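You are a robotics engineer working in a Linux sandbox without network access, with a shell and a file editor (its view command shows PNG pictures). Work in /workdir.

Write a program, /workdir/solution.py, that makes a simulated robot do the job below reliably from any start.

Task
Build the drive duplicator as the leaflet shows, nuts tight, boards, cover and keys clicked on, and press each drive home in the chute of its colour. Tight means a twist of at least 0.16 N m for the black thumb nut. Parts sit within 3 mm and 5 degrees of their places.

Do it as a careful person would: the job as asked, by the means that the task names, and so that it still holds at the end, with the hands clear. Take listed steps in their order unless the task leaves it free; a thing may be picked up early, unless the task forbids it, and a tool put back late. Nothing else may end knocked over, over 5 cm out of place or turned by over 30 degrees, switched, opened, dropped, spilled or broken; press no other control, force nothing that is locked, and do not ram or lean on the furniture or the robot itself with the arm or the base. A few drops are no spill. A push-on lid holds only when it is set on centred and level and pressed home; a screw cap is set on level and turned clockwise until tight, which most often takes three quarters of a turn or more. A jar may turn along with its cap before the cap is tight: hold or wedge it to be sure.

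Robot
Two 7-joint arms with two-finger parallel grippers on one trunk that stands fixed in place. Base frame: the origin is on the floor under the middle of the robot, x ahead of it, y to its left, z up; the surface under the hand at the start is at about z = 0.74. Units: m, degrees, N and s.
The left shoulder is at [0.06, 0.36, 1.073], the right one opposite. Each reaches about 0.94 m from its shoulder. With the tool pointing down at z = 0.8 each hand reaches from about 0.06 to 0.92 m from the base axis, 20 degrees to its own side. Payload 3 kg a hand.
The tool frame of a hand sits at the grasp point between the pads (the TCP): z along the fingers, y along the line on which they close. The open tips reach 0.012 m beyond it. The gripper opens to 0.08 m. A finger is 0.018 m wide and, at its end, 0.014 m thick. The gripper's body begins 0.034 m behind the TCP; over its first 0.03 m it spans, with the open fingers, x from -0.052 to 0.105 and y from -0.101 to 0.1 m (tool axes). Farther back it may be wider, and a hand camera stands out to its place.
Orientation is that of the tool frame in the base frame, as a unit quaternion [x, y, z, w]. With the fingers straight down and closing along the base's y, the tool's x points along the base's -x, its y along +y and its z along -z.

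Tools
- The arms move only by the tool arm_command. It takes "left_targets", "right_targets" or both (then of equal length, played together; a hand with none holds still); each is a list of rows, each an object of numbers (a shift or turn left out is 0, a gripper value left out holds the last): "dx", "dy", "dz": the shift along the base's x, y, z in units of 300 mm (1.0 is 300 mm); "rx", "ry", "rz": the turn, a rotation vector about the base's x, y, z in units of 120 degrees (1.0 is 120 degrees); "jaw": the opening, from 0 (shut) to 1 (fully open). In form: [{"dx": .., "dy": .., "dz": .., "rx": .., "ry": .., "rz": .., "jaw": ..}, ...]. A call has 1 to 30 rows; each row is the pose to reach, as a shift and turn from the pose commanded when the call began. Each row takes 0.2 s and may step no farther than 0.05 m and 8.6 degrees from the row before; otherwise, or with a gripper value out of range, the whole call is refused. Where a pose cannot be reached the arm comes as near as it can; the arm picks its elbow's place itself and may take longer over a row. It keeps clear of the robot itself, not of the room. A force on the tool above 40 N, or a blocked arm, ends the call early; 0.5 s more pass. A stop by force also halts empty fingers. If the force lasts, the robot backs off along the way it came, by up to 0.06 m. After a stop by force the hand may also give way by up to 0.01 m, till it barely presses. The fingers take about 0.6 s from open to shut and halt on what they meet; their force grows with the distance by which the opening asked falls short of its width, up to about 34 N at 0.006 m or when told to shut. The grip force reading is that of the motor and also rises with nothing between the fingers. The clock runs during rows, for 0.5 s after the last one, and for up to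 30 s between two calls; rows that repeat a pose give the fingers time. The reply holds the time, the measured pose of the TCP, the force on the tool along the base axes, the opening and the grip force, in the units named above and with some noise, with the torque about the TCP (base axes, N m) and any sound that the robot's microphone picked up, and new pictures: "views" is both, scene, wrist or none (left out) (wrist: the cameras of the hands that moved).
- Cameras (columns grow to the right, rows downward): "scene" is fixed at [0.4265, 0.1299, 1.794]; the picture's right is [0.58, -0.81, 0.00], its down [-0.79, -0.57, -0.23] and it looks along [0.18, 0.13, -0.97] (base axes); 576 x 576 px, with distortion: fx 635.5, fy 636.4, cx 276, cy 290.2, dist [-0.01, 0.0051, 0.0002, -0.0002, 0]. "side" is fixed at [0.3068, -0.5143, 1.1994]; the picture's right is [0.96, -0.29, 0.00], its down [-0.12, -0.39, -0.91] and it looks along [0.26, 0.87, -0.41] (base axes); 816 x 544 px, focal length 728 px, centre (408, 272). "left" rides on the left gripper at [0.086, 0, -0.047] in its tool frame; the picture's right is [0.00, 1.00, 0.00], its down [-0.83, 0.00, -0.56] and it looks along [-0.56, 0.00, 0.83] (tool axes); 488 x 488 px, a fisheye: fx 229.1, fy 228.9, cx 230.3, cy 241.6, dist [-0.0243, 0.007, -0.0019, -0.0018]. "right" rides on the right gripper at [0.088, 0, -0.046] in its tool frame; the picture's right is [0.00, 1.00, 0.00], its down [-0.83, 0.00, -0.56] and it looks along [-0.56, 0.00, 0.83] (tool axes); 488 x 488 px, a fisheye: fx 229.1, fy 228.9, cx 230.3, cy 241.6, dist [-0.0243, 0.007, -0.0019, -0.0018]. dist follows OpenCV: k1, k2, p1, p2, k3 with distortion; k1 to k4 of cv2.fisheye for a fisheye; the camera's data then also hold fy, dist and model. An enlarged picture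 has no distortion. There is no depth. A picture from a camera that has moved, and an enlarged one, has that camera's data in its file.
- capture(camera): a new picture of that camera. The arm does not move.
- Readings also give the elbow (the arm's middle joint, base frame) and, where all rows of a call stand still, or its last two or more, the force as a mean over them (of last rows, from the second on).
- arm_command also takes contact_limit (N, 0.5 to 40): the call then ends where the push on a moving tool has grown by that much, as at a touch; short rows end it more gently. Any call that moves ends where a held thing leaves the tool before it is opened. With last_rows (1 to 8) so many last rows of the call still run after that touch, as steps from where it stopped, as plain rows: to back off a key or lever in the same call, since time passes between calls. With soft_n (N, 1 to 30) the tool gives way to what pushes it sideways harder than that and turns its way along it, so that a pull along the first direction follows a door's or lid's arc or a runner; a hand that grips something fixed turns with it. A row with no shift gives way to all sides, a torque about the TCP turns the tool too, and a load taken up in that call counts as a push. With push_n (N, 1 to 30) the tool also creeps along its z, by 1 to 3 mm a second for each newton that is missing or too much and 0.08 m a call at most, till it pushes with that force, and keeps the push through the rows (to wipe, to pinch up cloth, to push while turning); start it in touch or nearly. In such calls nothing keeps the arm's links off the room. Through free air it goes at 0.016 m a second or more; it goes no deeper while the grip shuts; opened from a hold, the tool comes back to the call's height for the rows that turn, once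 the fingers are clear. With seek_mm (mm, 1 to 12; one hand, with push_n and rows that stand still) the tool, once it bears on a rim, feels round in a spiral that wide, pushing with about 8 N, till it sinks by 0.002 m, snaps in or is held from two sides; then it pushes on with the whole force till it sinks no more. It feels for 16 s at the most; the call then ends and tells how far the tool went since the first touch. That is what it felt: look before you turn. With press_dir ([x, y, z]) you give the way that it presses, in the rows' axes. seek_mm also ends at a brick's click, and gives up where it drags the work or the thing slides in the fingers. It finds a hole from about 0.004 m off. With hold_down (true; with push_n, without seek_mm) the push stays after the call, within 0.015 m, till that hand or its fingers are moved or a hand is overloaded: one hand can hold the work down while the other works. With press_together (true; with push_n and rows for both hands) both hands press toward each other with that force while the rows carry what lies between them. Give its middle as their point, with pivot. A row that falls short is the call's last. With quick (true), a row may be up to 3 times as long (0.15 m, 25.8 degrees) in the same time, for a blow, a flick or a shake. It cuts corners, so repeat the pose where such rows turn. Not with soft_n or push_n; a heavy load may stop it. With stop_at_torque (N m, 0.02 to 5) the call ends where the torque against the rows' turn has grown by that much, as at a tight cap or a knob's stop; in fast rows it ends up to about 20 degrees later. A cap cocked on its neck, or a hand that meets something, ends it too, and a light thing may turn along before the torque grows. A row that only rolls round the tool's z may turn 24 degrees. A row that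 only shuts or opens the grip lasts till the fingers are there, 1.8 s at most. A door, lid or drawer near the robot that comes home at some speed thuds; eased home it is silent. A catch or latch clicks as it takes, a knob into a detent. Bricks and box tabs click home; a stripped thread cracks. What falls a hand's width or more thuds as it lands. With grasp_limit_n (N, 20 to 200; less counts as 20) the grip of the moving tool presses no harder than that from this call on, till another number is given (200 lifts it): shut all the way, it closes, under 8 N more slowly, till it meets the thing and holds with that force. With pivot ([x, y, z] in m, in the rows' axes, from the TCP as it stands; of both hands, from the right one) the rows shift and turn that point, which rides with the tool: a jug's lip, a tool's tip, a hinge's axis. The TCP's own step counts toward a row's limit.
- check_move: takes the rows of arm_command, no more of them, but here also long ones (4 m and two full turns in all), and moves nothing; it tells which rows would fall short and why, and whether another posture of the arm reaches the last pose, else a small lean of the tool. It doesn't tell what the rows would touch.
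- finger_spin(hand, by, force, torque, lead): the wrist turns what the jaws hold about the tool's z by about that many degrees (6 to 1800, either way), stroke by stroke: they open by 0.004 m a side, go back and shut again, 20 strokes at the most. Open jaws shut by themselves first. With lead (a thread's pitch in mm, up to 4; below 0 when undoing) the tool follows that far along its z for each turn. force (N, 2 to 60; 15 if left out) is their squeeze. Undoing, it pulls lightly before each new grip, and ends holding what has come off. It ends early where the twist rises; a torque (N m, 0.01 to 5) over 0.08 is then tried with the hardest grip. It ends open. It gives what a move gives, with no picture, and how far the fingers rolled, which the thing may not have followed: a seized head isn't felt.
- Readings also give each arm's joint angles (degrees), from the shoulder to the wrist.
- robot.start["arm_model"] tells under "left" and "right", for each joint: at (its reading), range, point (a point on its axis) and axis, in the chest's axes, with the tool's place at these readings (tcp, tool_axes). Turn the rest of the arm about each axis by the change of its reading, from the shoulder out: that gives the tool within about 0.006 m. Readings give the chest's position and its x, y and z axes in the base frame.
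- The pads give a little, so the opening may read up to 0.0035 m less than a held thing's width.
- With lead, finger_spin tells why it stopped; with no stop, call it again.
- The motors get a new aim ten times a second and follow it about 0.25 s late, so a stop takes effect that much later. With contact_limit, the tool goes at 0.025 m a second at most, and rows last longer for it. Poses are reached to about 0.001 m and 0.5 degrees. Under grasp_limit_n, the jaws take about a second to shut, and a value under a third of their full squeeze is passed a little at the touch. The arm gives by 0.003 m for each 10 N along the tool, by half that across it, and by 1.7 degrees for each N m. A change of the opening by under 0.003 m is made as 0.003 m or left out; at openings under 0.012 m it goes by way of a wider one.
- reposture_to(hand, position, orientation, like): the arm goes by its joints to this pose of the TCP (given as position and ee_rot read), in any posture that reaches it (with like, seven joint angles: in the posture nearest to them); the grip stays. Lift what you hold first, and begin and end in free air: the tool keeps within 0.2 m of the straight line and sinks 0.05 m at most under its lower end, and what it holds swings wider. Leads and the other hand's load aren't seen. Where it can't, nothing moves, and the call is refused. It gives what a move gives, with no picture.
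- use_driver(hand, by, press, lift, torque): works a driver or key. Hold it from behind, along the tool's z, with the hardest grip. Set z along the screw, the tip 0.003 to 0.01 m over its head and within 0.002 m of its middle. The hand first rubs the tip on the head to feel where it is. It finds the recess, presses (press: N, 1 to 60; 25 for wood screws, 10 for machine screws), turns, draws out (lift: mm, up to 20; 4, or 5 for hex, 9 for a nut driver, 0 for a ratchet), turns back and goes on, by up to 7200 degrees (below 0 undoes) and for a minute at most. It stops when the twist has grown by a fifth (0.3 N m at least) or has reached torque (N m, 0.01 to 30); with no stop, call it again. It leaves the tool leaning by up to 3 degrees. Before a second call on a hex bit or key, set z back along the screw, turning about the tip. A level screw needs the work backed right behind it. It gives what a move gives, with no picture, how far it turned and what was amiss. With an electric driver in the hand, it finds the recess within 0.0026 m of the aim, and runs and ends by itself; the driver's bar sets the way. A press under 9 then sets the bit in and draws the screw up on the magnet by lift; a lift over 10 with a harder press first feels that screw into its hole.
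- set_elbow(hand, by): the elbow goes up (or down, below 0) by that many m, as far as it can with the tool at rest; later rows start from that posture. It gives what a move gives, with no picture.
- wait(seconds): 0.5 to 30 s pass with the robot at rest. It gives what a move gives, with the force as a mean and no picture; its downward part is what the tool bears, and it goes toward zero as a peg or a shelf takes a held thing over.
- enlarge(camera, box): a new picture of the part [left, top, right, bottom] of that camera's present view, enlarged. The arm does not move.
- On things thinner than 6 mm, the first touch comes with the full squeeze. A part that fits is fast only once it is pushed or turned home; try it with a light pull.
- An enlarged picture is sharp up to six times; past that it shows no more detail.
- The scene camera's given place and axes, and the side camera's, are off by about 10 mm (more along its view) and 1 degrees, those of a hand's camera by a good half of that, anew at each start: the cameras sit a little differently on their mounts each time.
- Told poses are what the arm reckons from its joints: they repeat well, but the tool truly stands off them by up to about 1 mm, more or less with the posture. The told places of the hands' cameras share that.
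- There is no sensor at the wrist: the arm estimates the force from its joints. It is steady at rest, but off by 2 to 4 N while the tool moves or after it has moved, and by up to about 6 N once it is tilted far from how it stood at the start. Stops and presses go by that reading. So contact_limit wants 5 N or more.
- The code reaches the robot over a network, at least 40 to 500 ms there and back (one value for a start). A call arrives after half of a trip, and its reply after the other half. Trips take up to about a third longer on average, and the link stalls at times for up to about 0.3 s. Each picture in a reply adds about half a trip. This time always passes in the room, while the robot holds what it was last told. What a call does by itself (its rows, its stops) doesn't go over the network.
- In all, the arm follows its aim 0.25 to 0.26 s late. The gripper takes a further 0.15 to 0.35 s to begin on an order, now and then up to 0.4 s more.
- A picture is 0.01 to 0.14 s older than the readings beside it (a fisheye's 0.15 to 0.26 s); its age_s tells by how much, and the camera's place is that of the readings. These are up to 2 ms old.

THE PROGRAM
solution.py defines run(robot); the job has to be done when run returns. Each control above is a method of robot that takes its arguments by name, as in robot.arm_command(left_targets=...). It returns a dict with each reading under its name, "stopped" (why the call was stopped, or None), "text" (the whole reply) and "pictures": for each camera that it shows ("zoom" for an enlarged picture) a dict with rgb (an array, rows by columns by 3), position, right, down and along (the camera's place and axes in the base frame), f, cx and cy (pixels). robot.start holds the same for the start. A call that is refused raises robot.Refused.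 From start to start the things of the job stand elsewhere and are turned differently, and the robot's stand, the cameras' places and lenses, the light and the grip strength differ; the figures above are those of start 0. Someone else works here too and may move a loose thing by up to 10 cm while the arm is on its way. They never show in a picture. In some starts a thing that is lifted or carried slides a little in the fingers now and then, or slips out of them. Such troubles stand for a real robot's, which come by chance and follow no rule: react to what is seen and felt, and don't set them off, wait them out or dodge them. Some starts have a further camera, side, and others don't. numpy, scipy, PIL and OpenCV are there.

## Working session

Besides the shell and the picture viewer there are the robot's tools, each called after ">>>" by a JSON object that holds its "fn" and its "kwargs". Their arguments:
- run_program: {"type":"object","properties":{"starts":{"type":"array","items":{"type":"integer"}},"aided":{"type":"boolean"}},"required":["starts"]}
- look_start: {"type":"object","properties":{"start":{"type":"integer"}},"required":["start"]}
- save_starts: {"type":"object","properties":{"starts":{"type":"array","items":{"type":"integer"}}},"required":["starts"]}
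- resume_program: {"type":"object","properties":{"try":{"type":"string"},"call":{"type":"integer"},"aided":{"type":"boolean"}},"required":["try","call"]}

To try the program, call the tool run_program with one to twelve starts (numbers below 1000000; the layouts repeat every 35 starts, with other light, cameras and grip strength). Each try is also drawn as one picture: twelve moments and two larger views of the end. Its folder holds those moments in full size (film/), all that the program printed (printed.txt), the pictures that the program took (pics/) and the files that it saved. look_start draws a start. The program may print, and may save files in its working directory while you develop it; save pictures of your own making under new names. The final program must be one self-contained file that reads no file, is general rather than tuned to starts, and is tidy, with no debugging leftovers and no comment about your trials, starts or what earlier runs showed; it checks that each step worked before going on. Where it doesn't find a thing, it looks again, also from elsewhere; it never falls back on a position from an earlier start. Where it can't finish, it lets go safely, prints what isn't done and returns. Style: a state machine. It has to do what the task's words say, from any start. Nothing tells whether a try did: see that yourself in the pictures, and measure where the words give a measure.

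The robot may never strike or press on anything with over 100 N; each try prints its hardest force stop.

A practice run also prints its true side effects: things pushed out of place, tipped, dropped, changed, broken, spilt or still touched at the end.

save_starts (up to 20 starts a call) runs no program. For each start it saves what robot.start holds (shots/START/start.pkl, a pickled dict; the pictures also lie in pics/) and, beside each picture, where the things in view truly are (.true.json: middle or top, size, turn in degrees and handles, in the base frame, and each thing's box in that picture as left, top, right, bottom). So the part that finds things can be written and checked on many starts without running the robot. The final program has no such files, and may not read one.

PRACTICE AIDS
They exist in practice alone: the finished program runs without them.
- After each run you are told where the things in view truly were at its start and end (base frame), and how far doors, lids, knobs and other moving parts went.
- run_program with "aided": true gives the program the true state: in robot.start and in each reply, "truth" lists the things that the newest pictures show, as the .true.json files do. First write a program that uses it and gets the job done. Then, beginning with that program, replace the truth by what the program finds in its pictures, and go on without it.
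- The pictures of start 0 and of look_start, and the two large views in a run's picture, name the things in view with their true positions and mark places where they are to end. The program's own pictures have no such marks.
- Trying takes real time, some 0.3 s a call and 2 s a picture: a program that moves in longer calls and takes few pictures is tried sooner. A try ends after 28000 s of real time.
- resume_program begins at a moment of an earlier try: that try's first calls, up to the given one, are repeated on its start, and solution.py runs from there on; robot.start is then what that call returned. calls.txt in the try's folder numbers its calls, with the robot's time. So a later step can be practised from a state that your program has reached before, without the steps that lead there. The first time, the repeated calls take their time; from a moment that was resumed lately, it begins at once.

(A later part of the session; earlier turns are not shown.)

```bash
cd /workdir && cat src/j_job.py dev/hooks.py dev/lg.sh dev/show.py dev/build.py
```

```text
# ---------------------------------------------------------------- the job, state by state

TOUCH = 7.0
PUSH = 28.0
ON_TABLE = (6, 6, 1.0, 0.2, 0.2, 6)
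MOST_SETBACKS = 7


def measure(views, thing, shape, screens, reach):
    """The pose of a thing that stands on the table within reach mm of where it is thought to be, and its support."""
    yaws = [0] if thing.kind.round else np.arange(-(reach // 3), reach // 3 + 1) * 1.5
    poses = sweep(views, shape, [thing.T @ place(yaw=yaw) for yaw in yaws], lattice(np.eye(3)[:2], reach, 0.8),
                  screens, 2)
    return best_fit(views, shape, poses, (6, 6, 3, 2, 2, 6) if shape is DRIVE else ON_TABLE, screens=screens)


def measure_hold(hand, views, screens):
    """Finds how the part sits in the fingers: where it was gripped, unless the pictures show that it has slid."""
    shape, pads = hand.thing.kind.shape, views[0].tool @ place(z=7)
    own = place(z=-7) @ hand.hold
    sights = [(view, shape, lambda x, _: pads @ twist(x) @ own) for view in views]
    found = []
    for tilts, shifts, spread in (((0, -2, 2), lattice([pads[:3, 0], pads[:3, 1]], 2, 0.5), (2, 1, 0.25, 1, 2, 2)),
                                  (range(-24, 25, 3), lattice([pads[:3, 0], UP], 7, 0.7), (2, 1, 5, 2, 10, 3))):
        for T in sweep(views, shape, [pads @ pose(R=rot_y(tilt)) @ own for tilt in tilts], shifts, screens, 2):
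            x, support = adjust(sights, untwist(inv(pads) @ T @ inv(own)), spread, (1.5, 1, 0.5, 0.4), screens)
            found.append((support - 0.05 * (spread[2] > 1), support, x))
        _, support, x = max(found, key=lambda fitted: fitted[0])
        if support > 0.7 and abs(x[0]) < 1.5:
            break
    hand.hold = place(z=7) @ twist(x) @ own
    return support


class Job:
    """The state machine. Each state is a method that gives the next one."""

    def __init__(self, robot):
        self.cell = Cell(robot)
        self.plan, self.seat, self.hand, self.thing = None, None, None, None
        self.setbacks, self.trouble = 0, None

    def run(self):
        state = self.survey
        while state:
            try:
                state = state()
            except Trouble as trouble:
                self.setbacks, self.trouble = self.setbacks + 1, trouble
                state = self.recover if self.setbacks <= MOST_SETBACKS else self.give_up

    def open_seats(self):
        filled = [thing.seat for thing in self.cell.seated()]
        return [step for step in ([seat for seat in step if seat not in filled] for step in LEAFLET) if step]

    def home(self):
        """The pose that the part has when it is right home."""
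        seat = self.cell.base.T @ self.seat.T
        return min((seat @ place(yaw=turn) for turn in self.seat.kind.turns),
                   key=lambda T: angle_between(T, self.plan.goal))

    def height(self):
        """How far the part in the hand is above its home."""
        return (self.hand.pose @ self.hand.hold - self.home())[2, 3]

    def go_over(self, hand, T, q):
        self.cell.travel(hand, hand.arm.solve(T, q)[0][0])

    def release(self, gap):
        self.hand.move(self.hand.grip.width + gap, rest=1)
        self.hand.thing = None
        self.hand.lift(HOVER)

    def find_base(self, views, assembly, screens):
        for reach in (4, 15):
            T, support = measure(views, self.cell.base, assembly, screens, reach)
            if support > 0.55:
                self.cell.move_base(T)
                return support
        raise Trouble("the base is not where it was")

    def look_at_base(self, assembly):
        near = apply(self.cell.base.T, assembly.point)
        return self.hand.look(near[np.linalg.norm((near - self.home()[:3, 3])[:, :2], axis=1) < 0.11], 5 * MM, 200)

    # ---- states

    def survey(self):
        self.cell.survey()
        return self.choose

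    def choose(self):
        if not self.open_seats():
            return self.finish
        seats = self.open_seats()[0]
        self.plan, self.seat = self.cell.plan(seats)
        if not self.plan:
            self.thing = None
            raise Trouble(f"no way was found to fit the {seats[0].name}")
        self.hand, self.thing = self.plan.hand, self.plan.thing
        return self.sight

    def sight(self):
        """Looks at the part from just above it."""
        plan, hand, thing = self.plan, self.hand, self.thing
        self.go_over(hand, shifted(plan.start @ plan.grip.first, HOVER * UP), plan.first)
        hand.move(plan.grip.opening, rest=1)
        views = hand.look(apply(thing.T, thing.kind.shape.corners), 12 * MM)
        T, support = measure(views, thing, thing.kind.shape, self.cell.screens(thing), 8)
        self.report("sight", T, support, likeness(views, thing.kind, T))
        if support < 0.5:
            raise Trouble(f"the {thing.kind.name} is not where it was")
        if thing.kind.round:
            T = pose(T[:3, 3], thing.T[:3, :3])
        plan.start, thing.T = T @ inv(thing.T) @ plan.start, T
        return self.pick

    def pick(self):
        hand, thing, grip = self.hand, self.thing, self.plan.grip
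        goal = self.plan.start @ grip.first
        hand.move(shifted(goal, 45 * MM * UP))
        if hand.move(goal, contact_limit=TOUCH) and hand.pose[2, 3] > goal[2, 3] + 1.5 * MM:
            self.cell.mishaps.append(goal)
            raise Trouble(f"the fingers met something on their way down to the {thing.kind.name}")
        hand.move(0, rest=1)
        if not -4 * MM < hand.width - grip.width < (2 + 0.4 * abs(grip.roll)) * MM:
            self.cell.mishaps.append(goal)
            raise Trouble(f"the fingers did not get hold of the {thing.kind.name}")
        hand.thing, hand.grip, hand.hold = thing, grip, inv(grip.T)
        if hand.lift(HOVER):
            raise Trouble(f"the {thing.kind.name} did not come up")
        return self.carry

    def carry(self):
        plan = self.plan
        self.go_over(self.hand, shifted(plan.goal @ inv(self.hand.hold), plan.rise * UP), plan.last)
        return self.align if self.seat else self.set_down

    def set_down(self):
        hand, goal = self.hand, self.plan.goal
        hand.settle()
        measure_hold(hand, hand.look(apply(hand.pose @ hand.hold, self.thing.kind.shape.corners), 10 * MM), [])
        hand.move(shifted(goal @ inv(hand.hold), 15 * MM * UP))
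        hand.move(shifted(goal @ inv(hand.hold), -2 * MM * UP), contact_limit=TOUCH, step=4 * MM)
        self.thing.T, self.thing.relays = goal, self.thing.relays + 1
        self.release(10 * MM)
        return self.choose

    def align(self):
        """Brings the part over its seat, seeing both in the same pictures."""
        hand, shape, assembly = self.hand, self.thing.kind.shape, self.cell.assembly()
        for _ in range(4):
            hand.settle()
            views = hand.look(apply(hand.pose @ hand.hold, shape.corners), 10 * MM) + self.look_at_base(assembly)
            own = measure_hold(hand, views, [(assembly, self.cell.base.T, 0)])
            held = views[0].tool @ hand.hold
            if own < 0.4:
                raise Trouble(f"the {self.thing.kind.name} does not sit right in the fingers")
            support = self.find_base(views, assembly, [(shape, held, MM)])
            over = shifted(self.home(), (self.seat.entry + 5 * MM) * UP)
            self.report("align", held, own, support, untwist(hand.hold @ hand.grip.T))
            hand.move(over @ inv(hand.hold))
            if np.linalg.norm((over - held)[:2, 3]) < 2 * MM and angle_between(over, held) < 2:
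                break
        return self.insert

    def insert(self):
        """Lowers the part onto its pegs, and feels for them if it comes to bear too high."""
        hand, seat = self.hand, self.seat
        hand.clicks = 0
        hand.move(shifted(self.home() @ inv(hand.hold), (seat.rest - 2 * MM) * UP), contact_limit=TOUCH, step=4 * MM)
        hand.settle()
        self.report("touch", hand.pose @ hand.hold, self.height() / MM)
        if self.height() > seat.rest + 2.5 * MM:
            hand.push(10, 2, seek_mm=4)
            self.report("seek", hand.pose @ hand.hold, self.height() / MM)
        if self.height() > seat.rest + 2.5 * MM:
            self.cell.mishaps.append(self.home() @ hand.grip.T)
            raise Trouble(f"the {seat.name} did not go into its place")
        if seat.kind is NUT:
            return self.tighten
        if seat.kind.presses and seat.kind.shape is not DRIVE:
            hand.push(PUSH)
            self.report("push", hand.pose @ hand.hold, self.height() / MM)
        self.release(RELEASE + MM)
        self.thing.T, self.thing.seat = self.home(), seat
        return self.press if seat.kind.presses and not hand.clicks else self.inspect

    def press(self):
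        """Presses on the part's middle with the fingertips until it clicks."""
        thing = self.thing
        ways = self.cell.approaches(thing, shifted(thing.T, self.seat.rest * UP), 20 * MM, grips=thing.kind.presses)
        plan = cheapest(thing, ways, ways)
        if not plan:
            raise Trouble(f"no way was found to press the {self.seat.name} home")
        hand, goal = plan.hand, plan.goal @ plan.grip.T
        self.go_over(hand, shifted(goal, 20 * MM * UP), plan.last)
        self.hand, hand.clicks = hand, 0
        hand.move(plan.grip.width, rest=1)
        hand.move(shifted(goal, -4 * MM * UP), contact_limit=TOUCH)
        self.report("tips", thing.T, (hand.pose - goal)[2, 3] / MM)
        hand.push(PUSH, 20)
        self.report("press", thing.T, (hand.pose - goal)[2, 3] / MM)
        hand.lift(HOVER)
        hand.move(OPEN / 2)
        return self.inspect

    def tighten(self):
        hand, seat = self.hand, self.seat
        middle = shifted(hand.pose, (3 * MM - self.height()) * UP + (hand.grip.T[2, 3] * 0))
        start, end = (pose(middle[:3, 3], rot_z(a) @ middle[:3, :3]) for a in (33, -33))
        hand.move(pose(hand.aim[:3, 3], end[:3, :3]), turn=10)
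        hand.thing, base_yaw = None, None
        for stroke in range(44):
            hand.move(hand.grip.width + 5 * MM, start, 0, turn=20)
            before = hand.read("moment")[2]
            stopped = hand.move(end, turn=14)
            after = hand.read("moment")[2]
            DEV.seen = hand.call("enlarge", camera=hand.name, box=[130, 200, 330, 400])["truth"]
            b = [t["yaw"] for t in DEV.seen if "base" in t["name"]]
            note("  spin", stroke, before, after, hand.read("moment")[2], yaw_of(hand.pose @ inv(middle)), b,
                 [(t["yaw"], t["foot_top_z"][0]) for t in DEV.seen if ("nut" in t["name"] or "clamp" in t["name"]) and np.linalg.norm(np.subtract(t["centre"], middle[:3, 3])) < 0.03])
            base_yaw = b if base_yaw is None else base_yaw
            if stopped or b != base_yaw:
                break
        self.release(6 * MM)
        self.thing.T, self.thing.seat = self.home(), seat
        return self.inspect

    def inspect(self):
        """Sees whether the part sits in its place."""
        cell, thing, hand = self.cell, self.thing, self.hand
        hand.settle()
        shape, rest = thing.kind.shape, cell.assembly(thing)
        views = hand.look(apply(thing.T, shape.corners), 12 * MM) + self.look_at_base(rest)
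        self.find_base(views, rest, [(shape, thing.T, MM)])
        T, support = fit(views, shape, thing.T, (3, 3, 3, 2, 2, 3), screens=[(rest, cell.base.T, 0)])
        self.report("inspect", T, support, untwist(inv(thing.T) @ T))
        self.setbacks = 0
        return self.choose

    def recover(self):
        """Gets the hands clear, looks at the table anew, and puts down what is held."""
        cell = self.cell
        if not cell.surveyed:
            return self.survey
        for hand in cell.hands:
            hand.settle()
            hand.aim = hand.pose
            if hand.thing and hand.width < hand.grip.width - 2.5 * MM:
                hand.thing = None
            if hand.pose[2, 3] < TABLE + 0.25:
                if not hand.thing and hand.jaw < hand.width - MM:
                    hand.move(hand.width + 6 * MM, rest=1)
                hand.lift(HOVER)
        cell.refresh((self.thing or cell.base).T[:2, 3] if self.hand is None else self.hand.pose[:2, 3])
        return self.put_aside if self.hand and self.hand.thing else self.choose

    def put_aside(self):
        hand, thing = self.hand, self.thing
        for places in self.cell.free_places(thing, hand.pose[:2, 3]):
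            way = Approach(hand, [hand.grip], places, self.cell.obstacles(thing), 20 * MM, False, [])
            self.plan, self.seat = cheapest(thing, [way], [way]), None
            if self.plan:
                return self.carry
        raise Trouble(f"no room was found to put the {thing.kind.name} down")

    def give_up(self):
        print("Stopped:", self.trouble)
        print("Not done:", ", ".join(seat.name for step in self.open_seats() for seat in step))

    def finish(self):
        for hand in self.cell.hands:
            self.cell.park(hand)

    def report(self, *what):
        pass


def run(robot):
    Job(robot).run()

import pickle, time, os
NAMES={'duplicator base':BASE,'orange drive chute':ORANGE_CHUTE,'teal drive chute':TEAL_CHUTE,'clamp bar':CLAMP,'connector board':CONNECTOR,'target drive':ORANGE_DRIVE,'source drive':TEAL_DRIVE,'black thumb nut':NUT,'switch board':SWITCH,'display module':DISPLAY,'switch cover':COVER,'white key cap':WHITE_KEY,'red key cap':RED_KEY,'yellow key cap':YELLOW_KEY}
def things_of(tr): return [Thing(NAMES[t['name']],pose([*t['centre'][:2],t['foot_top_z'][0]],rot_z(t['yaw']))) for t in tr if t['name'] in NAMES]
class DEV:
    n=0; calls=0; tag='x'; truth={}; log=open('log.txt','w'); t0=time.time(); seen=[]; keep=True; survey=False
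def note(*a):
    print(*[np.round(x,2) if isinstance(x,np.ndarray) else ('%.2f'%x if isinstance(x,float) else x) for x in a],file=DEV.log,flush=True)
def extra(r):
    return ' | '.join(l for l in r['text'].split('\n') if l.strip() and not l.startswith(('left_','right_','chest','clock','left joints','right joints','stops so','hardest','stopped in')))
_call=Hand.call
def call(self,control,**a):
    try: r=_call(self,control,**a)
    except Trouble as e:
        note('   REFUSED',control,str(e)[:200]); raise
    DEV.calls+=1
    if 'truth' in r: DEV.seen=r['truth']
    if control not in('enlarge','capture','wait'):
        o={k:v for k,v in a.items() if k not in('hand','position','orientation','like') and 'targets' not in k}
        note('   #%d %.1f %s %s'%(DEV.calls,r['clock'],self.name[0],control[:4]),o or '',np.round(self.pose[:3,3]*1000,1),'F',np.round(self.read('ft_force'),1),'w%.1f'%(self.width*1000),'g%.0f'%self.read('gripper_force'),extra(r)[:400])
    return r
Hand.call=call
_view=Hand.view
def view(self,picture):
    v=_view(self,picture); v.n=DEV.n
    if DEV.keep and (DEV.tag!='survey' or DEV.survey):
        pic=dict(picture); pic['rgb']=cv2.imencode('.webp',np.ascontiguousarray(pic['rgb']),[cv2.IMWRITE_WEBP_QUALITY,101 if DEV.keep=='exact' else 97])[1]
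        pickle.dump(dict(tag=DEV.tag,cam=self.name,pic=pic,fix=self.fix,tool=v.tool,w=self.width,truth=DEV.seen,screens=[(s is PALM,T,g) for s,T,g in v.screens]),open('p%03d_%s.pkl'%(DEV.n,DEV.tag),'wb'))
    DEV.n+=1
    return v
Hand.view=view

def true_pose(kind,T):
    c=[t for t in DEV.seen if NAMES.get(t['name']) is kind]
    if not c: return None
    m=apply(T,kind.shape.middle); t=min(c,key=lambda t:np.linalg.norm(np.subtract(t['centre'],m)))
    d=(np.r_[t['centre'][:2],t['foot_top_z'][0]]-np.r_[m[:2],T[2,3]])/MM
    y=0. if kind.round else min((wrap(t['yaw']-yaw_of(T)+u) for u in kind.turns),key=abs)
    return 'true-est %s y%.1f foot%.1f'%(np.round(d,1),y,(t['foot_top_z'][0]-TABLE)/MM)
def report(self,what,T,*a):
    note(' ',what,*a,true_pose(self.plan.thing.kind,T) or '',*(['base',true_pose(BASE,self.cell.base.T)] if what=='align' else []))
Job.report=report
def _wrap(name):
    f=getattr(Job,name)
    def g(self,*a):
        DEV.tag=name
        if name=='sight':
            p=self.plan; note('==',p.thing.kind.name,'->',self.seat.name if self.seat else 'spot',p.hand.name,'cost',float(p.cost),'w',p.grip.width*1e3,'at',(p.grip.T[:3,3]/MM).round(0),'z',p.grip.T[:3,2],'roll',p.grip.roll,'call',DEV.calls,'pic',DEV.n,'t %.0f'%(time.time()-DEV.t0))
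        try: return f(self,*a)
        except Trouble as e:
            note('!! TROUBLE in',name,':',e); raise
    g.__name__=name
    setattr(Job,name,g)
for _n in ('survey','choose','sight','pick','carry','set_down','align','insert','tighten','inspect','press','recover','put_aside','give_up','review','finish','resurvey'):
    if hasattr(Job,_n): _wrap(_n)

import hashlib
KINDS={k.name:k for k in NAMES.values()}
def cached_survey():
    _survey=Cell.survey
    def survey(self):
        st=self.hands[0].robot.start
        f='/workdir/dev/cache/%s.pkl'%hashlib.md5(repr((st['left_position'],st['right_position'],list(np.round(st['pictures']['left']['position'],3)),list(np.round(st['pictures']['scene']['position'],3)))).encode()).hexdigest()[:10]
        if not os.path.exists(f):
            _survey(self)
            pickle.dump(dict(things=[(t.kind.name,t.T) for t in [self.base]+self.things],clutter=self.clutter,wall=self.wall,hands=[(h.fix,h.grey) for h in self.hands]),open(f,'wb'))
            return
        C=pickle.load(open(f,'rb')); self.base,*self.things=[Thing(KINDS[n],T) for n,T in C['things']]
        self.clutter,self.wall,self.surveyed=C['clutter'],C['wall'],True
        for h,(h.fix,h.grey) in zip(self.hands,C['hands']): pass
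    Cell.survey=survey
def in_base(kind,T):
    b=[t for t in DEV.seen if 'base' in t['name']]; c=[t for t in DEV.seen if NAMES.get(t['name']) is kind]
    if not b or not c: return ''
    t=min(c,key=lambda t:np.linalg.norm(np.subtract(t['centre'],T[:3,3]))); B=pose([*b[0]['centre'][:2],TABLE],rot_z(b[0]['yaw']))
    return 'inB %s y%.1f'%(np.round(apply(inv(B),[*t['centre'][:2],t['foot_top_z'][0]])/MM,1),wrap(t['yaw']-b[0]['yaw']))
def report(self,what,T,*a):
    k=self.thing.kind
    note(' ',what,*a,true_pose(k,T) or '',*(['base',true_pose(BASE,self.cell.base.T)] if what in('align','spin') else [in_base(k,T)] if what!='sight' else []))
Job.report=report
#!/bin/bash
# usage: lg.sh run start [from-pattern] [n]
f=$(ls -d /workdir/runs/$(printf %03d $1)_start$2)/log.txt
sed -n "/${3:-==}/,\$p" $f | grep -v -E "repo  .*g[0-9]+ $" | sed -E "s/'contact_limit': 7.0/cl/; s/, 'press_dir': \[0, 0, -1\]//; s/ +/ /g; s/\[ /[/g; s/ \]/]/g" | head -${4:-60} | cut -c1-${5:-260}
exec(open('/workdir/dev/ld.py').read())
run,start=sys.argv[1:3]; size=int(sys.argv[3]); ims=[]
for n in sys.argv[4:]:
    f=glob.glob(f'/workdir/runs/{int(run):03d}_start{start}/p{int(n):03d}_*.pkl')[0]; r=pickle.load(open(f,'rb'))
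    ims.append(lab(cv2.resize(bgr(cv2.imdecode(r['pic']['rgb'],1)),(size,size),interpolation=cv2.INTER_AREA),f'{n} {r["tag"]}'))
k=max(1,1200//size); ims+=[ims[0]*0]*(-len(ims)%k if len(ims)>k else 0)
cv2.imwrite('/workdir/v/a.png',np.vstack([np.hstack(ims[i:i+k]) for i in range(0,len(ims),k)]))
import sys,glob
parts=sorted(glob.glob('/workdir/src/*.py'))
if len(sys.argv)>1:
    parts=parts+['/workdir/dev/hooks.py']+[a for a in sys.argv[1:] if a.endswith('.py')]
open('/workdir/solution.py','w').write('\n\n'.join(open(p).read().strip('\n')+'\n' for p in parts))
```

```bash
cd /workdir && dev/lg.sh 18 1 "== thumb" 400 200 | grep -v "^ #" | head -130
```

```text
== thumb nut -> right thumb nut right cost 0.44 w 23.50 at [0. 0. 14.] z [0. 0. -1.] roll 0 call 251 pic 110 t 322
 sight 0.87 0.74 true-est [-1.5 0.2 -1.7] y0.0 foot0.0
 align 0.85 0.78 [-0.18 0.2 0.38 0.15 -0.11 -0.01] true-est [-1.5 -0.8 -1.5] y0.0 foot48.0 base true-est [-1.1 -1.2 -0.3] y-0.1 foot0.0
 align 0.82 0.76 [-0.2 0.21 0.47 0.32 -0.19 -0.] true-est [-0.9 -0.6 -0.6] y0.0 foot44.0 base true-est [-1.3 -1.6 -0.1] y0.3 foot0.0
 touch 6.87 true-est [0.3 -0.9 -0.8] y0.0 foot32.0 inB [88.1 27.1 32.] y52.0
 spin 0 0.19 0.06 0.06 -33.41 [-92.0] [(-92.0, 0.751), (-140.0, 0.772)]
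 spin 1 0.19 0.03 0.03 -33.31 [-92.0] [(-92.0, 0.751), (154.0, 0.771)]
 spin 2 0.14 -0.13 -0.13 -33.41 [-92.0] [(-92.0, 0.751), (88.0, 0.771)]
 spin 3 0.09 0.06 0.06 -33.31 [-92.0] [(-92.0, 0.751), (22.0, 0.771)]
 spin 4 0.05 -0.01 -0.01 -33.66 [-92.0] [(-92.0, 0.751), (-45.0, 0.771)]
 spin 5 -0.05 0.14 0.14 -33.30 [-92.0] [(-92.0, 0.751), (-112.0, 0.771)]
 spin 6 0.18 0.10 0.10 -33.41 [-92.0] [(-92.0, 0.751), (-177.0, 0.77)]
 spin 7 -0.03 0.03 0.03 -33.30 [-92.0] [(-92.0, 0.751), (116.0, 0.77)]
 spin 8 -0.09 0.11 0.11 -33.41 [-92.0] [(-92.0, 0.751), (50.0, 0.77)]
 spin 9 0.16 0.07 0.07 -33.31 [-92.0] [(-92.0, 0.751), (-17.0, 0.77)]
 spin 10 -0.11 0.11 0.11 -33.41 [-92.0] [(-92.0, 0.751), (-84.0, 0.77)]
 spin 11 0.10 0.19 0.19 -33.25 [-92.0] [(-92.0, 0.751), (-149.0, 0.77)]
 spin 12 0.05 -0.15 -0.15 -33.15 [-92.0] [(-92.0, 0.751), (144.0, 0.769)]
 spin 13 0.16 -0.08 -0.08 -33.31 [-92.0] [(-92.0, 0.751), (78.0, 0.769)]
 spin 14 -0.03 0.03 0.03 -33.30 [-92.0] [(-92.0, 0.751), (11.0, 0.769)]
 spin 15 0.14 0.20 0.20 -33.30 [-92.0] [(-92.0, 0.751), (-55.0, 0.769)]
 spin 16 0.27 0.06 0.06 -33.41 [-92.0] [(-92.0, 0.751), (-121.0, 0.769)]
 spin 17 0.13 0.00 0.00 -33.51 [-92.0] [(-92.0, 0.751), (173.0, 0.768)]
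 spin 18 -0.01 0.24 0.24 -33.31 [-92.0] [(-92.0, 0.751), (106.0, 0.768)]
 spin 19 -0.02 0.22 0.22 -33.51 [-92.0] [(-92.0, 0.751), (39.0, 0.768)]
 spin 20 0.09 -0.15 -0.15 -33.25 [-92.0] [(-92.0, 0.751), (-27.0, 0.768)]
 spin 21 0.16 0.13 0.13 -33.51 [-92.0] [(-92.0, 0.751), (-93.0, 0.768)]
 spin 22 0.22 0.03 0.03 -33.66 [-92.0] [(-92.0, 0.751), (-160.0, 0.768)]
 spin 23 0.01 0.15 0.15 -33.41 [-92.0] [(-92.0, 0.751), (133.0, 0.767)]
 spin 24 0.05 0.02 0.02 -33.30 [-92.0] [(-92.0, 0.751), (67.0, 0.767)]
 spin 25 0.21 0.03 0.03 -33.41 [-92.0] [(-92.0, 0.751), (1.0, 0.767)]
 spin 26 0.11 -0.09 -0.09 -33.41 [-92.0] [(-92.0, 0.751), (-66.0, 0.767)]
 spin 27 0.02 0.06 0.06 -33.30 [-92.0] [(-92.0, 0.751), (-132.0, 0.767)]
 spin 28 0.19 0.14 0.14 -33.15 [-92.0] [(-92.0, 0.751), (161.0, 0.766)]
 spin 29 0.07 0.01 0.01 -33.30 [-92.0] [(-92.0, 0.751), (95.0, 0.766)]
 spin 30 0.15 -0.08 -0.08 -33.31 [-92.0] [(-92.0, 0.751), (29.0, 0.766)]
 spin 31 0.24 0.08 0.08 -33.25 [-92.0] [(-92.0, 0.751), (-38.0, 0.766)]
 spin 32 0.24 0.26 0.26 -32.89 [-92.0] [(-93.0, 0.751), (-92.0, 0.766)]
 spin 33 0.11 0.48 0.48 -32.79 [-92.0] [(-93.0, 0.751), (-103.0, 0.766)]
 spin 34 0.23 0.46 0.46 -32.89 [-92.0] [(-93.0, 0.751), (-104.0, 0.766)]
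 spin 35 0.02 0.46 0.46 -32.74 [-92.0] [(-94.0, 0.751), (-104.0, 0.766)]
 spin 36 0.04 0.40 0.40 -32.79 [-92.0] [(-94.0, 0.751), (-105.0, 0.766)]
 spin 37 0.11 0.51 0.51 -32.74 [-92.0] [(-94.0, 0.751), (-106.0, 0.766)]
 spin 38 0.25 0.22 0.22 -32.48 [-92.0] [(-95.0, 0.751), (-106.0, 0.766)]
 spin 39 0.17 0.58 0.58 -32.74 [-92.0] [(-95.0, 0.751), (-107.0, 0.766)]
 spin 40 0.12 0.40 0.40 -32.74 [-92.0] [(-95.0, 0.751), (-107.0, 0.766)]
 spin 41 0.14 0.30 0.30 -32.64 [-92.0] [(-96.0, 0.751), (-108.0, 0.766)]
 spin 42 0.06 0.46 0.46 -32.48 [-92.0] [(-96.0, 0.751), (-108.0, 0.766)]
 spin 43 -0.01 0.30 0.30 -32.64 [-92.0] [(-96.0, 0.751), (-108.0, 0.766)]
 inspect 0.76 [-0.21 0.44 0.92 0.44 0.39 0.] true-est [-0.2 -0.1 -1.6] y0.0 foot26.0 inB [88.1 27.1 26.] y-16.0
== thumb nut -> spot right cost 8.22 w 23.50 at [-2. 0. 15.] z [0.14 0. -0.99] roll 0 call 416 pic 120 t 690
 sight 0.93 0.90 true-est [-1.2 0.4 -1.5] y0.0 foot0.0
== thumb nut -> left thumb nut left cost 0.82 w 23.50 at [0. 0. 14.] z [0. 0. -1.] roll 0 call 436 pic 122 t 708
 sight 0.95 0.91 true-est [0. 1.7 -0.9] y0.0 foot0.0
 align 0.78 0.62 [-0.28 0.42 0.19 0.22 -0.13 0.01] true-est [2.1 -0. -0.7] y0.0 foot49.0 base true-est [1.9 0.5 -1.] y0.3 foot0.0
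 touch 5.84 true-est [0.4 0.1 -0.2] y0.0 foot32.0 inB [-88. 26.9 32.] y-78.0
 spin 0 -0.17 -0.19 -0.19 -32.64 [-92.0] [(-93.0, 0.751), (93.0, 0.772)]
 spin 1 -0.13 -0.08 -0.08 -32.80 [-92.0] [(-93.0, 0.751), (27.0, 0.771)]
 spin 2 -0.15 -0.08 -0.08 -32.95 [-92.0] [(-93.0, 0.751), (-40.0, 0.771)]
 spin 3 -0.08 -0.13 -0.13 -32.95 [-92.0] [(-93.0, 0.751), (-107.0, 0.771)]
 spin 4 -0.25 -0.28 -0.28 -32.90 [-92.0] [(-93.0, 0.751), (-172.0, 0.771)]
 spin 5 -0.01 -0.16 -0.16 -32.90 [-92.0] [(-93.0, 0.751), (122.0, 0.771)]
 spin 6 -0.16 -0.24 -0.24 -32.95 [-92.0] [(-93.0, 0.751), (55.0, 0.77)]
 spin 7 -0.08 -0.17 -0.17 -32.64 [-92.0] [(-93.0, 0.751), (-11.0, 0.77)]
 spin 8 -0.19 -0.14 -0.14 -32.80 [-92.0] [(-93.0, 0.751), (-77.0, 0.77)]
 spin 9 -0.23 -0.17 -0.17 -32.90 [-92.0] [(-93.0, 0.751), (-143.0, 0.77)]
 spin 10 -0.17 -0.15 -0.15 -32.80 [-92.0] [(-93.0, 0.751), (152.0, 0.77)]
 spin 11 -0.28 -0.21 -0.21 -32.90 [-92.0] [(-93.0, 0.751), (85.0, 0.77)]
 spin 12 -0.16 -0.18 -0.18 -32.90 [-92.0] [(-93.0, 0.751), (19.0, 0.769)]
 spin 13 -0.11 -0.21 -0.21 -32.80 [-92.0] [(-93.0, 0.751), (-48.0, 0.769)]
 spin 14 -0.03 -0.11 -0.11 -33.16 [-92.0] [(-93.0, 0.751), (-113.0, 0.769)]
 spin 15 -0.11 -0.25 -0.25 -32.80 [-92.0] [(-93.0, 0.751), (-179.0, 0.769)]
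 spin 16 -0.10 -0.07 -0.07 -32.90 [-92.0] [(-93.0, 0.751), (115.0, 0.769)]
 spin 17 -0.12 -0.11 -0.11 -32.95 [-92.0] [(-93.0, 0.751), (48.0, 0.768)]
 spin 18 -0.17 -0.20 -0.20 -33.05 [-92.0] [(-93.0, 0.751), (-18.0, 0.768)]
 spin 19 -0.15 -0.07 -0.07 -33.05 [-92.0] [(-93.0, 0.751), (-83.0, 0.768)]
 spin 20 -0.12 -0.12 -0.12 -32.64 [-92.0] [(-93.0, 0.751), (-149.0, 0.768)]
 spin 21 -0.09 -0.20 -0.20 -32.80 [-92.0] [(-93.0, 0.751), (146.0, 0.768)]
 spin 22 -0.11 -0.15 -0.15 -32.90 [-92.0] [(-93.0, 0.751), (80.0, 0.768)]
 spin 23 -0.25 -0.15 -0.15 -32.64 [-92.0] [(-93.0, 0.751), (13.0, 0.767)]
 spin 24 -0.20 -0.13 -0.13 -32.90 [-92.0] [(-93.0, 0.751), (-53.0, 0.767)]
 spin 25 -0.02 -0.07 -0.07 -32.90 [-92.0] [(-93.0, 0.751), (-118.0, 0.767)]
 spin 26 -0.21 -0.24 -0.24 -33.05 [-92.0] [(-93.0, 0.751), (175.0, 0.767)]
 spin 27 -0.11 -0.21 -0.21 -32.54 [-92.0] [(-93.0, 0.751), (110.0, 0.767)]
 spin 28 -0.07 -0.21 -0.21 -32.70 [-92.0] [(-93.0, 0.751), (43.0, 0.766)]
 spin 29 -0.14 -0.21 -0.21 -33.05 [-92.0] [(-93.0, 0.751), (-23.0, 0.766)]
 spin 30 -0.04 -0.25 -0.25 -32.90 [-92.0] [(-93.0, 0.751), (-88.0, 0.766)]
 spin 31 -0.16 -0.12 -0.12 -32.54 [-92.0] [(-93.0, 0.751), (-154.0, 0.766)]
 spin 32 -0.08 -0.14 -0.14 -32.64 [-92.0] [(-93.0, 0.751), (154.0, 0.766)]
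 spin 33 -0.23 0.10 0.10 -32.39 [-92.0] [(-93.0, 0.751), (138.0, 0.766)]
 spin 34 -0.08 0.28 0.28 -32.13 [-92.0] [(-94.0, 0.751), (135.0, 0.766)]
 spin 35 -0.11 0.08 0.08 -32.29 [-92.0] [(-94.0, 0.751), (135.0, 0.766)]
 spin 36 -0.11 0.08 0.08 -32.13 [-92.0] [(-94.0, 0.751), (134.0, 0.766)]
 spin 37 -0.12 0.14 0.14 -32.39 [-92.0] [(-94.0, 0.751), (134.0, 0.766)]
 spin 38 -0.20 -0.08 -0.08 -32.39 [-92.0] [(-95.0, 0.751), (133.0, 0.766)]
 spin 39 -0.15 0.16 0.16 -32.39 [-92.0] [(-95.0, 0.751), (133.0, 0.766)]
 spin 40 -0.07 0.04 0.04 -32.29 [-92.0] [(-95.0, 0.751), (132.0, 0.766)]
 spin 41 -0.17 0.10 0.10 -32.44 [-92.0] [(-96.0, 0.751), (132.0, 0.766)]
 spin 42 -0.06 0.16 0.16 -32.44 [-92.0] [(-96.0, 0.751), (132.0, 0.766)]
 spin 43 -0.24 0.05 0.05 -32.39 [-92.0] [(-96.0, 0.751), (131.0, 0.766)]
 inspect 0.72 [0.68 0.34 0.3 -0.17 0.33 0.01] true-est [1.1 0. -0.] y0.0 foot26.0 inB [-88. 26.9 26.] y-137.0
== switch board -> switch board left cost 4.15 w 52.60 at [26. 2. 28.] z [-0. -0.21 -0.98] roll 0 call 600 pic 133 t 1071
 sight 0.80 0.50 true-est [0.1 1.3 0.4] y-0.1 foot0.0
 align 0.69 0.59 [-0.1 0.28 -0.44 0.02 0.01 0.02] true-est [-0.8 -0.1 0.7] y-0.3 foot27.0 base true-est [0.6 -0.1 -0.2] y0.5 foot0.0
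 touch 0.05 true-est [0.4 0.2 0.2] y0.3 foot11.0 inB [-0.4 -47. 11.] y0.0
 push -3.89 true-est [-0.8 0.6 3.2] y0.1 foot10.0 inB [-0.4 -47. 10.] y0.0
 inspect 0.66 [0.16 0.45 -1.08 0.32 -0.01 0.11] true-est [0.4 -0.2 0.3] y0.4 foot10.0 inB [0.6 -47. 10.] y0.0
== display -> display left cost 0.85 w 18.00 at [0. 0. 20.] z [0. 0. -1.] roll 0 call 626 pic 144 t 1106
 sight 1.00 0.75 true-est [-0.4 0.7 -0.2] y0.6 foot0.0
 align 0.91 0.69 [-0.55 0.34 0.36 -0.23 0.5 0.33] true-est [-0.5 2.5 0.4] y0.7 foot35.0 base true-est [0.6 1.8 -0.1] y1.2 foot0.0
 touch 1.18 true-est [-0.1 1. -0.3] y0.2 foot19.0 inB [-33.4 -47.2 19.] y-1.0
 push -0.12 true-est [-0.6 0.7 -0.] y0.1 foot18.0 inB [-33.4 -47.2 18.] y-1.0
 inspect 0.93 [0.96 0.12 -0.24 0.68 0.26 -0.32] true-est [-0.4 2.2 -0.2] y0.3 foot18.0 inB [-34.4 -47.2 18.] y-1.0
!! TROUBLE in choose : no way was found to fit the cover
!! TROUBLE in choose : no way was found to fit the cover
!! TROUBLE in choose : no way was found to fit the cover
!! TROUBLE in choose : no way was found to fit the cover
!! TROUBLE in choose : no way was found to fit the cover
!! TROUBLE in choose : no way was found to fit the cover
!! TROUBLE in choose : no way was found to fit the cover
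!! TROUBLE in choose : no way was found to fit the cover
```

```bash
cd /workdir && dev/lg.sh 16 1 "== cover" 120 220; ls runs/018_start1 | grep -v pkl
```

```text
== cover -> cover left cost 4.16 w 39.00 at [62. 0. 18.] z [-0.34 0. -0.94] roll 0 call 498 pic 209 t 615
 #500 689.6 l arm_ [528.2 124.2 813.1] F [0.1 -0.9 -0.4] w49.2 g0 
 sight 0.93 0.00 true-est [-0.3 1.4 -0.3] y0.1 foot0.0
 #503 691.6 l arm_ [527.2 121.9 792.9] F [-0.1 0.1 -0.1] w49.2 g0 
 #504 693.8 l arm_ {cl} [527.2 121.9 758.6] F [0.1 -0.1 0.9] w49.2 g0 
 #505 695.1 l arm_ [527.1 122. 758.6] F [0. 0.2 0.6] w38.9 g33 
 #506 696.3 l arm_ [526.7 121.7 813.6] F [-0.6 0. -2.1] w38.9 g33 
 align 0.79 0.49 true-est [0. 1.3 -1.4] y0.1 foot43.0 base true-est [1.2 0.1 -0.8] y0.3 foot0.0
 #513 703.0 l arm_ [626.3 69.9 800.] F [-0.6 1.7 -0.4] w38.9 g33 
 align 0.78 0.52 true-est [-0.2 2.1 -0.4] y-0.4 foot41.0 base true-est [0.8 1.6 -0.2] y-0.2 foot0.0
 #519 708.2 l arm_ [627.4 68.5 799.] F [-0.8 1.5 -0.4] w38.9 g34 
 #520 710.4 l arm_ {cl} [627.3 67.9 781.7] F [0.2 -0.8 0.6] w38.9 g33 
 touch 12.89 true-est [0.1 0.7 -0.8] y-0.1 foot23.0
 #522 714.8 l arm_ {'push_n': 28.0} [630.2 65.1 766.8] F [-1.8 0.1 24.8] w38.9 g33 
 push -2.31 true-est [-0.2 -2.4 1.3] y0.0 foot10.0
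 #523 716.9 l arm_ [630.2 65.4 767.2] F [-0.4 0.4 0.6] w42.7 g0 
 #524 718.1 l arm_ [626.6 69.1 807.9] F [0.3 -1. -1.4] w42.7 g0 
 inspect 0.51 [-0.64 0.11 -0.25 -1.54 -1.2 0.07] true-est [3.1 0.7 2.5] y-0.2 foot13.0
== red key -> red key left cost 1.24 w 15.00 at [0. 0. 14.] z [0. 0. -1.] roll 0 call 527 pic 221 t 672
 #531 729.5 l arm_ [703.9 337.7 809.2] F [-1.4 -0.4 -0.2] w24.7 g0 
 sight 1.00 0.77 true-est [0.6 -0.2 -0.7] y0.0 foot0.0
 #533 730.8 l arm_ [704.3 336.7 789.4] F [-1. -0.4 0.5] w24.7 g0 
 #534 733.0 l arm_ {cl} [704.4 337.1 754.5] F [-1. -0.2 -0.3] w24.7 g0 
 #535 734.1 l arm_ [704.3 337. 754.5] F [-0.7 -0.3 -0.4] w13.9 g33 
 #536 735.3 l arm_ [703.8 337.1 809.] F [-0.7 -0.8 -1.7] w13.9 g33 
 align 0.76 0.44 true-est [-0.3 0.4 -0.2] y0.0 foot41.0 base true-est [0.3 1.1 0.2] y-0.2 foot0.0
 #545 745.6 l arm_ [631.5 104.5 792.2] F [-1.3 -0.1 0.1] w13.9 g32 
 align 0.85 0.44 true-est [-0.1 1.4 -0.7] y0.0 foot37.0 base true-est [0.3 1.3 0.1] y-0.3 foot0.0
 #551 751.2 l arm_ [632.2 104.4 792.1] F [-1.8 0.3 -0.5] w13.9 g32 
 #552 752.7 l arm_ {cl} [632.6 104. 788.6] F [-1.5 0.5 0.8] w13.9 g34 
 touch 7.32 true-est [0. 0.3 -1.2] y0.0 foot33.0
 #554 757.0 l arm_ {'push_n': 28.0} [635.1 101.7 785.2] F [-3.6 0.7 28.1] w13.9 g33 heard: snap
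 push 3.92 true-est [-0.6 0.6 0.2] y0.0 foot31.0
 #555 759.4 l arm_ [634.7 101.7 785.4] F [-2.3 0.5 0.5] w19.0 g0 
 #556 760.6 l arm_ [631.2 104.7 824.9] F [-0.5 -0.9 -1.] w19.0 g0 
 inspect 0.51 [0.8 -0.44 -0.9 -2.66 -0.01 -0.01] true-est [2.1 -1.1 5.] y0.0 foot31.0
== white key -> white key left cost 1.29 w 15.00 at [0. 0. 14.] z [0. 0. -1.] roll 0 call 558 pic 231 t 718
 #563 771.8 l arm_ [821.5 375.1 809.7] F [-0.1 0. -0.1] w25.0 g0 
 sight 1.00 0.87 true-est [1.3 0.9 -0.2] y0.0 foot0.0
 #565 773.2 l arm_ [820. 373.8 788.9] F [-1. -0.2 0.1] w25.0 g0 
 #566 775.4 l arm_ {cl} [820. 374. 754.4] F [-1.7 -0.6 1.1] w25.0 g0 
 #567 776.8 l arm_ [820. 374. 754.5] F [-1.1 -0.2 1.] w13.9 g33 
 #568 777.9 l arm_ [819.8 373.8 809.] F [-0.4 -0.9 0.7] w13.9 g33 
 align 0.88 0.33 true-est [-0.2 1.2 -0.2] y0.0 foot41.0 base true-est [2.4 2.8 0.1] y-0.1 foot0.0
 #578 790.5 l arm_ [631.9 127. 791.5] F [-0.1 0.3 -0.1] w13.9 g33 
 align 0.94 0.35 true-est [-0.9 1.7 -0.5] y0.0 foot37.0 base true-est [0.8 3.4 -0.1] y-2.4 foot0.0
 #584 796.2 l arm_ [633.5 125. 792.] F [-0.4 1. -1.4] w13.9 g33 
 align 0.90 0.45 true-est [-0.8 1.7 -1.] y0.0 foot37.0 base true-est [0.1 1.7 -0.1] y-0.3 foot0.0
 #591 802.3 l arm_ [634.3 127.6 792.2] F [-1.2 0.3 -0.8] w13.9 g33 
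 #592 803.6 l arm_ {cl} [634. 127.3 789.9] F [-0.7 1.4 0.7] w13.9 g33 
 touch 8.68 true-est [-0.4 0.6 -0.7] y0.0 foot35.0
 #594 808.0 l arm_ {'push_n': 28.0} [634.5 126.6 787.3] F [-11.2 5.2 27.4] w13.9 g33 
 push 5.98 true-est [-0.8 1.3 0.] y0.0 foot33.0
 #595 810.2 l arm_ [635.4 126.6 787.7] F [-1.7 1.1 0.5] w19.0 g0 
 #596 811.4 l arm_ [634. 127. 829.] F [-1.1 0. -1.6] w19.0 g0 
 inspect 0.51 [-1.79 0.19 1.71 0.44 -0.06 -0.] true-est [1.1 -1.1 5.3] y0.0 foot34.0
== yellow key -> yellow key left cost 2.52 w 15.00 at [-2. 0. 15.] z [0.21 0. -0.98] roll 0 call 598 pic 246 t 775
 #602 820.0 l arm_ [878.7 214. 810.4] F [-0.7 -0.1 -0.8] w25.0 g0 
 sight 1.00 0.60 
 #604 821.4 l arm_ [878.1 212.3 791.6] F [0.2 -0.7 -0.7] w25.0 g0 
 #605 823.5 l arm_ {cl} [877.9 212.8 756.5] F [-0.3 0.3 0.5] w25.0 g0 
 #606 824.9 l arm_ [877.9 212.8 756.7] F [-0.4 0.5 0.6] w13.7 g33 
 #607 826.1 l arm_ [877.7 212.4 811.1] F [0.5 0.5 -1.4] w13.7 g33 
 align 1.00 0.38 base true-est [-4.9 5.8 -0.2] y-0.6 foot0.0
 #616 836.7 l arm_ [633.4 77.9 794.8] F [-0.6 -0.2 0.1] w13.7 g33 
 align 0.99 0.38 base true-est [-8.1 10.7 -0.4] y0.6 foot0.0
 #622 842.2 l arm_ [635.1 74.8 794.3] F [0.1 0.7 0.5] w13.7 g33 
 align 0.89 0.40 base true-est [-7.9 15.2 -0.6] y3.4 foot0.0
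 #628 847.7 l arm_ [634.3 72.7 794.8] F [-0.3 0.7 0.1] w13.7 g33 
 #629 849.4 l arm_ {cl} [634.8 72.3 788.2] F [-1.5 0.2 0.8] w13.7 g33 
 touch 4.67 
 #631 853.8 l arm_ {'push_n': 28.0} [635.3 71.1 781.8] F [-9.8 1. 28.8] w13.7 g33 
 push -2.33 
 #632 855.9 l arm_ [635.2 70.9 782.] F [-2.7 -0.2 3.2] w18.7 g0 
 #633 857.0 l arm_ [633.8 72.9 822.7] F [-0.3 0.9 -2.6] w18.7 g0 
 inspect 0.71 [-2.81 0.79 3.86 0.65 -1.88 0.48] 
== orange drive -> orange drive right cost 0.90 w 25.50 at [2. -0. 141.] z [-0.17 0. -0.98] roll 0 call 635 pic 260 t 840
 #642 874.4 r arm_ [809.5 -125.8 940.5] F [0.3 0.4 1.] w36.0 g0 
 sight 0.78 0.61 true-est [0.2 -1. -1.2] y-179.4 foot4.0
 #644 876.0 r arm_ [808.5 -119.7 921.8] F [-0.1 2.2 0.7] w36.0 g0 
 #645 878.1 r arm_ {cl} [808.6 -119.8 886.7] F [-0.5 0.2 1.8] w36.0 g0 
 #646 879.5 r arm_ [808.5 -119.8 886.6] F [-1. 0.2 1.8] w26.2 g33 
 #647 880.8 r arm_ [808.6 -120.1 940.9] F [0.7 1.3 -5.2] w26.2 g33 
 align 0.76 0.28 true-est [-0.6 -1.9 -1.3] y-179.3 foot78.0 base true-est [-11.8 16.8 -0.5] y5.9 foot0.0
 #655 892.9 r arm_ [702. 103.2 949.8] F [1.4 0.8 -4.1] w26.2 g33 
 align 0.77 0.29 true-est [-0.9 -1.6 -1.6] y-180.0 foot66.0 base true-est [-14.6 13.2 -0.3] y8.4 foot0.0
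 #660 897.5 r arm_ [704.9 107. 949.6] F [-1.1 0.7 -4.4] w26.2 g33 
 align 0.77 0.29 true-est [-0.8 -1.8 -2.4] y-179.9 foot66.0 base true-est [-16. 11.6 -0.5] y5.9 foot0.0
 #665 902.0 r arm_ [707.2 108.4 948.4] F [-1.3 0.8 -3.5] w26.2 g33 
 #666 903.6 r arm_ {cl} [707.1 109.1 944.6] F [-0.4 1. -3.8] w26.2 g32 
 touch 45.68 true-est [0.4 -2.2 -1.7] y-179.7 foot62.0
 #668 908.0 r arm_ {'push_n': 28.0} [707.4 109.8 944.5] F [-5.5 1.1 22.2] w26.2 g33 
 push 45.58 true-est [-0.3 -2.1 -1.7] y-179.3 foot62.0
 #669 910.3 r arm_ [707.7 109.5 944.7] F [0. 1.3 1.1] w29.0 g0 
 #670 911.5 r arm_ [706.8 108.8 981.3] F [-0.6 2.9 0.4] w29.0 g0 
 inspect 0.34 [-0.59 1.31 -0.56 0.45 -0.06 -0.75] true-est [-1.2 -1.7 44.5] y-178.4 foot62.0
== teal drive -> teal drive right cost 23.98 w 25.50 at [3. -0. 142.] z [-0.26 0. -0.97] roll 10 call 672 pic 271 t 901
 #674 916.9 r arm_ [859. -109.3 942.4] F [-0.8 0.7 1.6] w40.1 g0 
 sight 0.59 0.72 true-est [-1. 2.4 -2.4] y-0.5 foot4.0
 #677 918.9 r arm_ [858.1 -111.5 923.2] F [-0.9 1.3 0.9] w40.1 g0 
 #678 921.0 r arm_ {cl} [857.9 -111.5 888.6] F [-0.1 2.7 2.4] w40.1 g0 
 #679 923.1 r arm_ [857.1 -112.1 888.7] F [-1.5 0.1 4.4] w28.3 g33 
!! TROUBLE in pick : the fingers did not get hold of the teal drive
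calls.txt
film
film.png
log.txt
pics
printed.txt
solution.py
```

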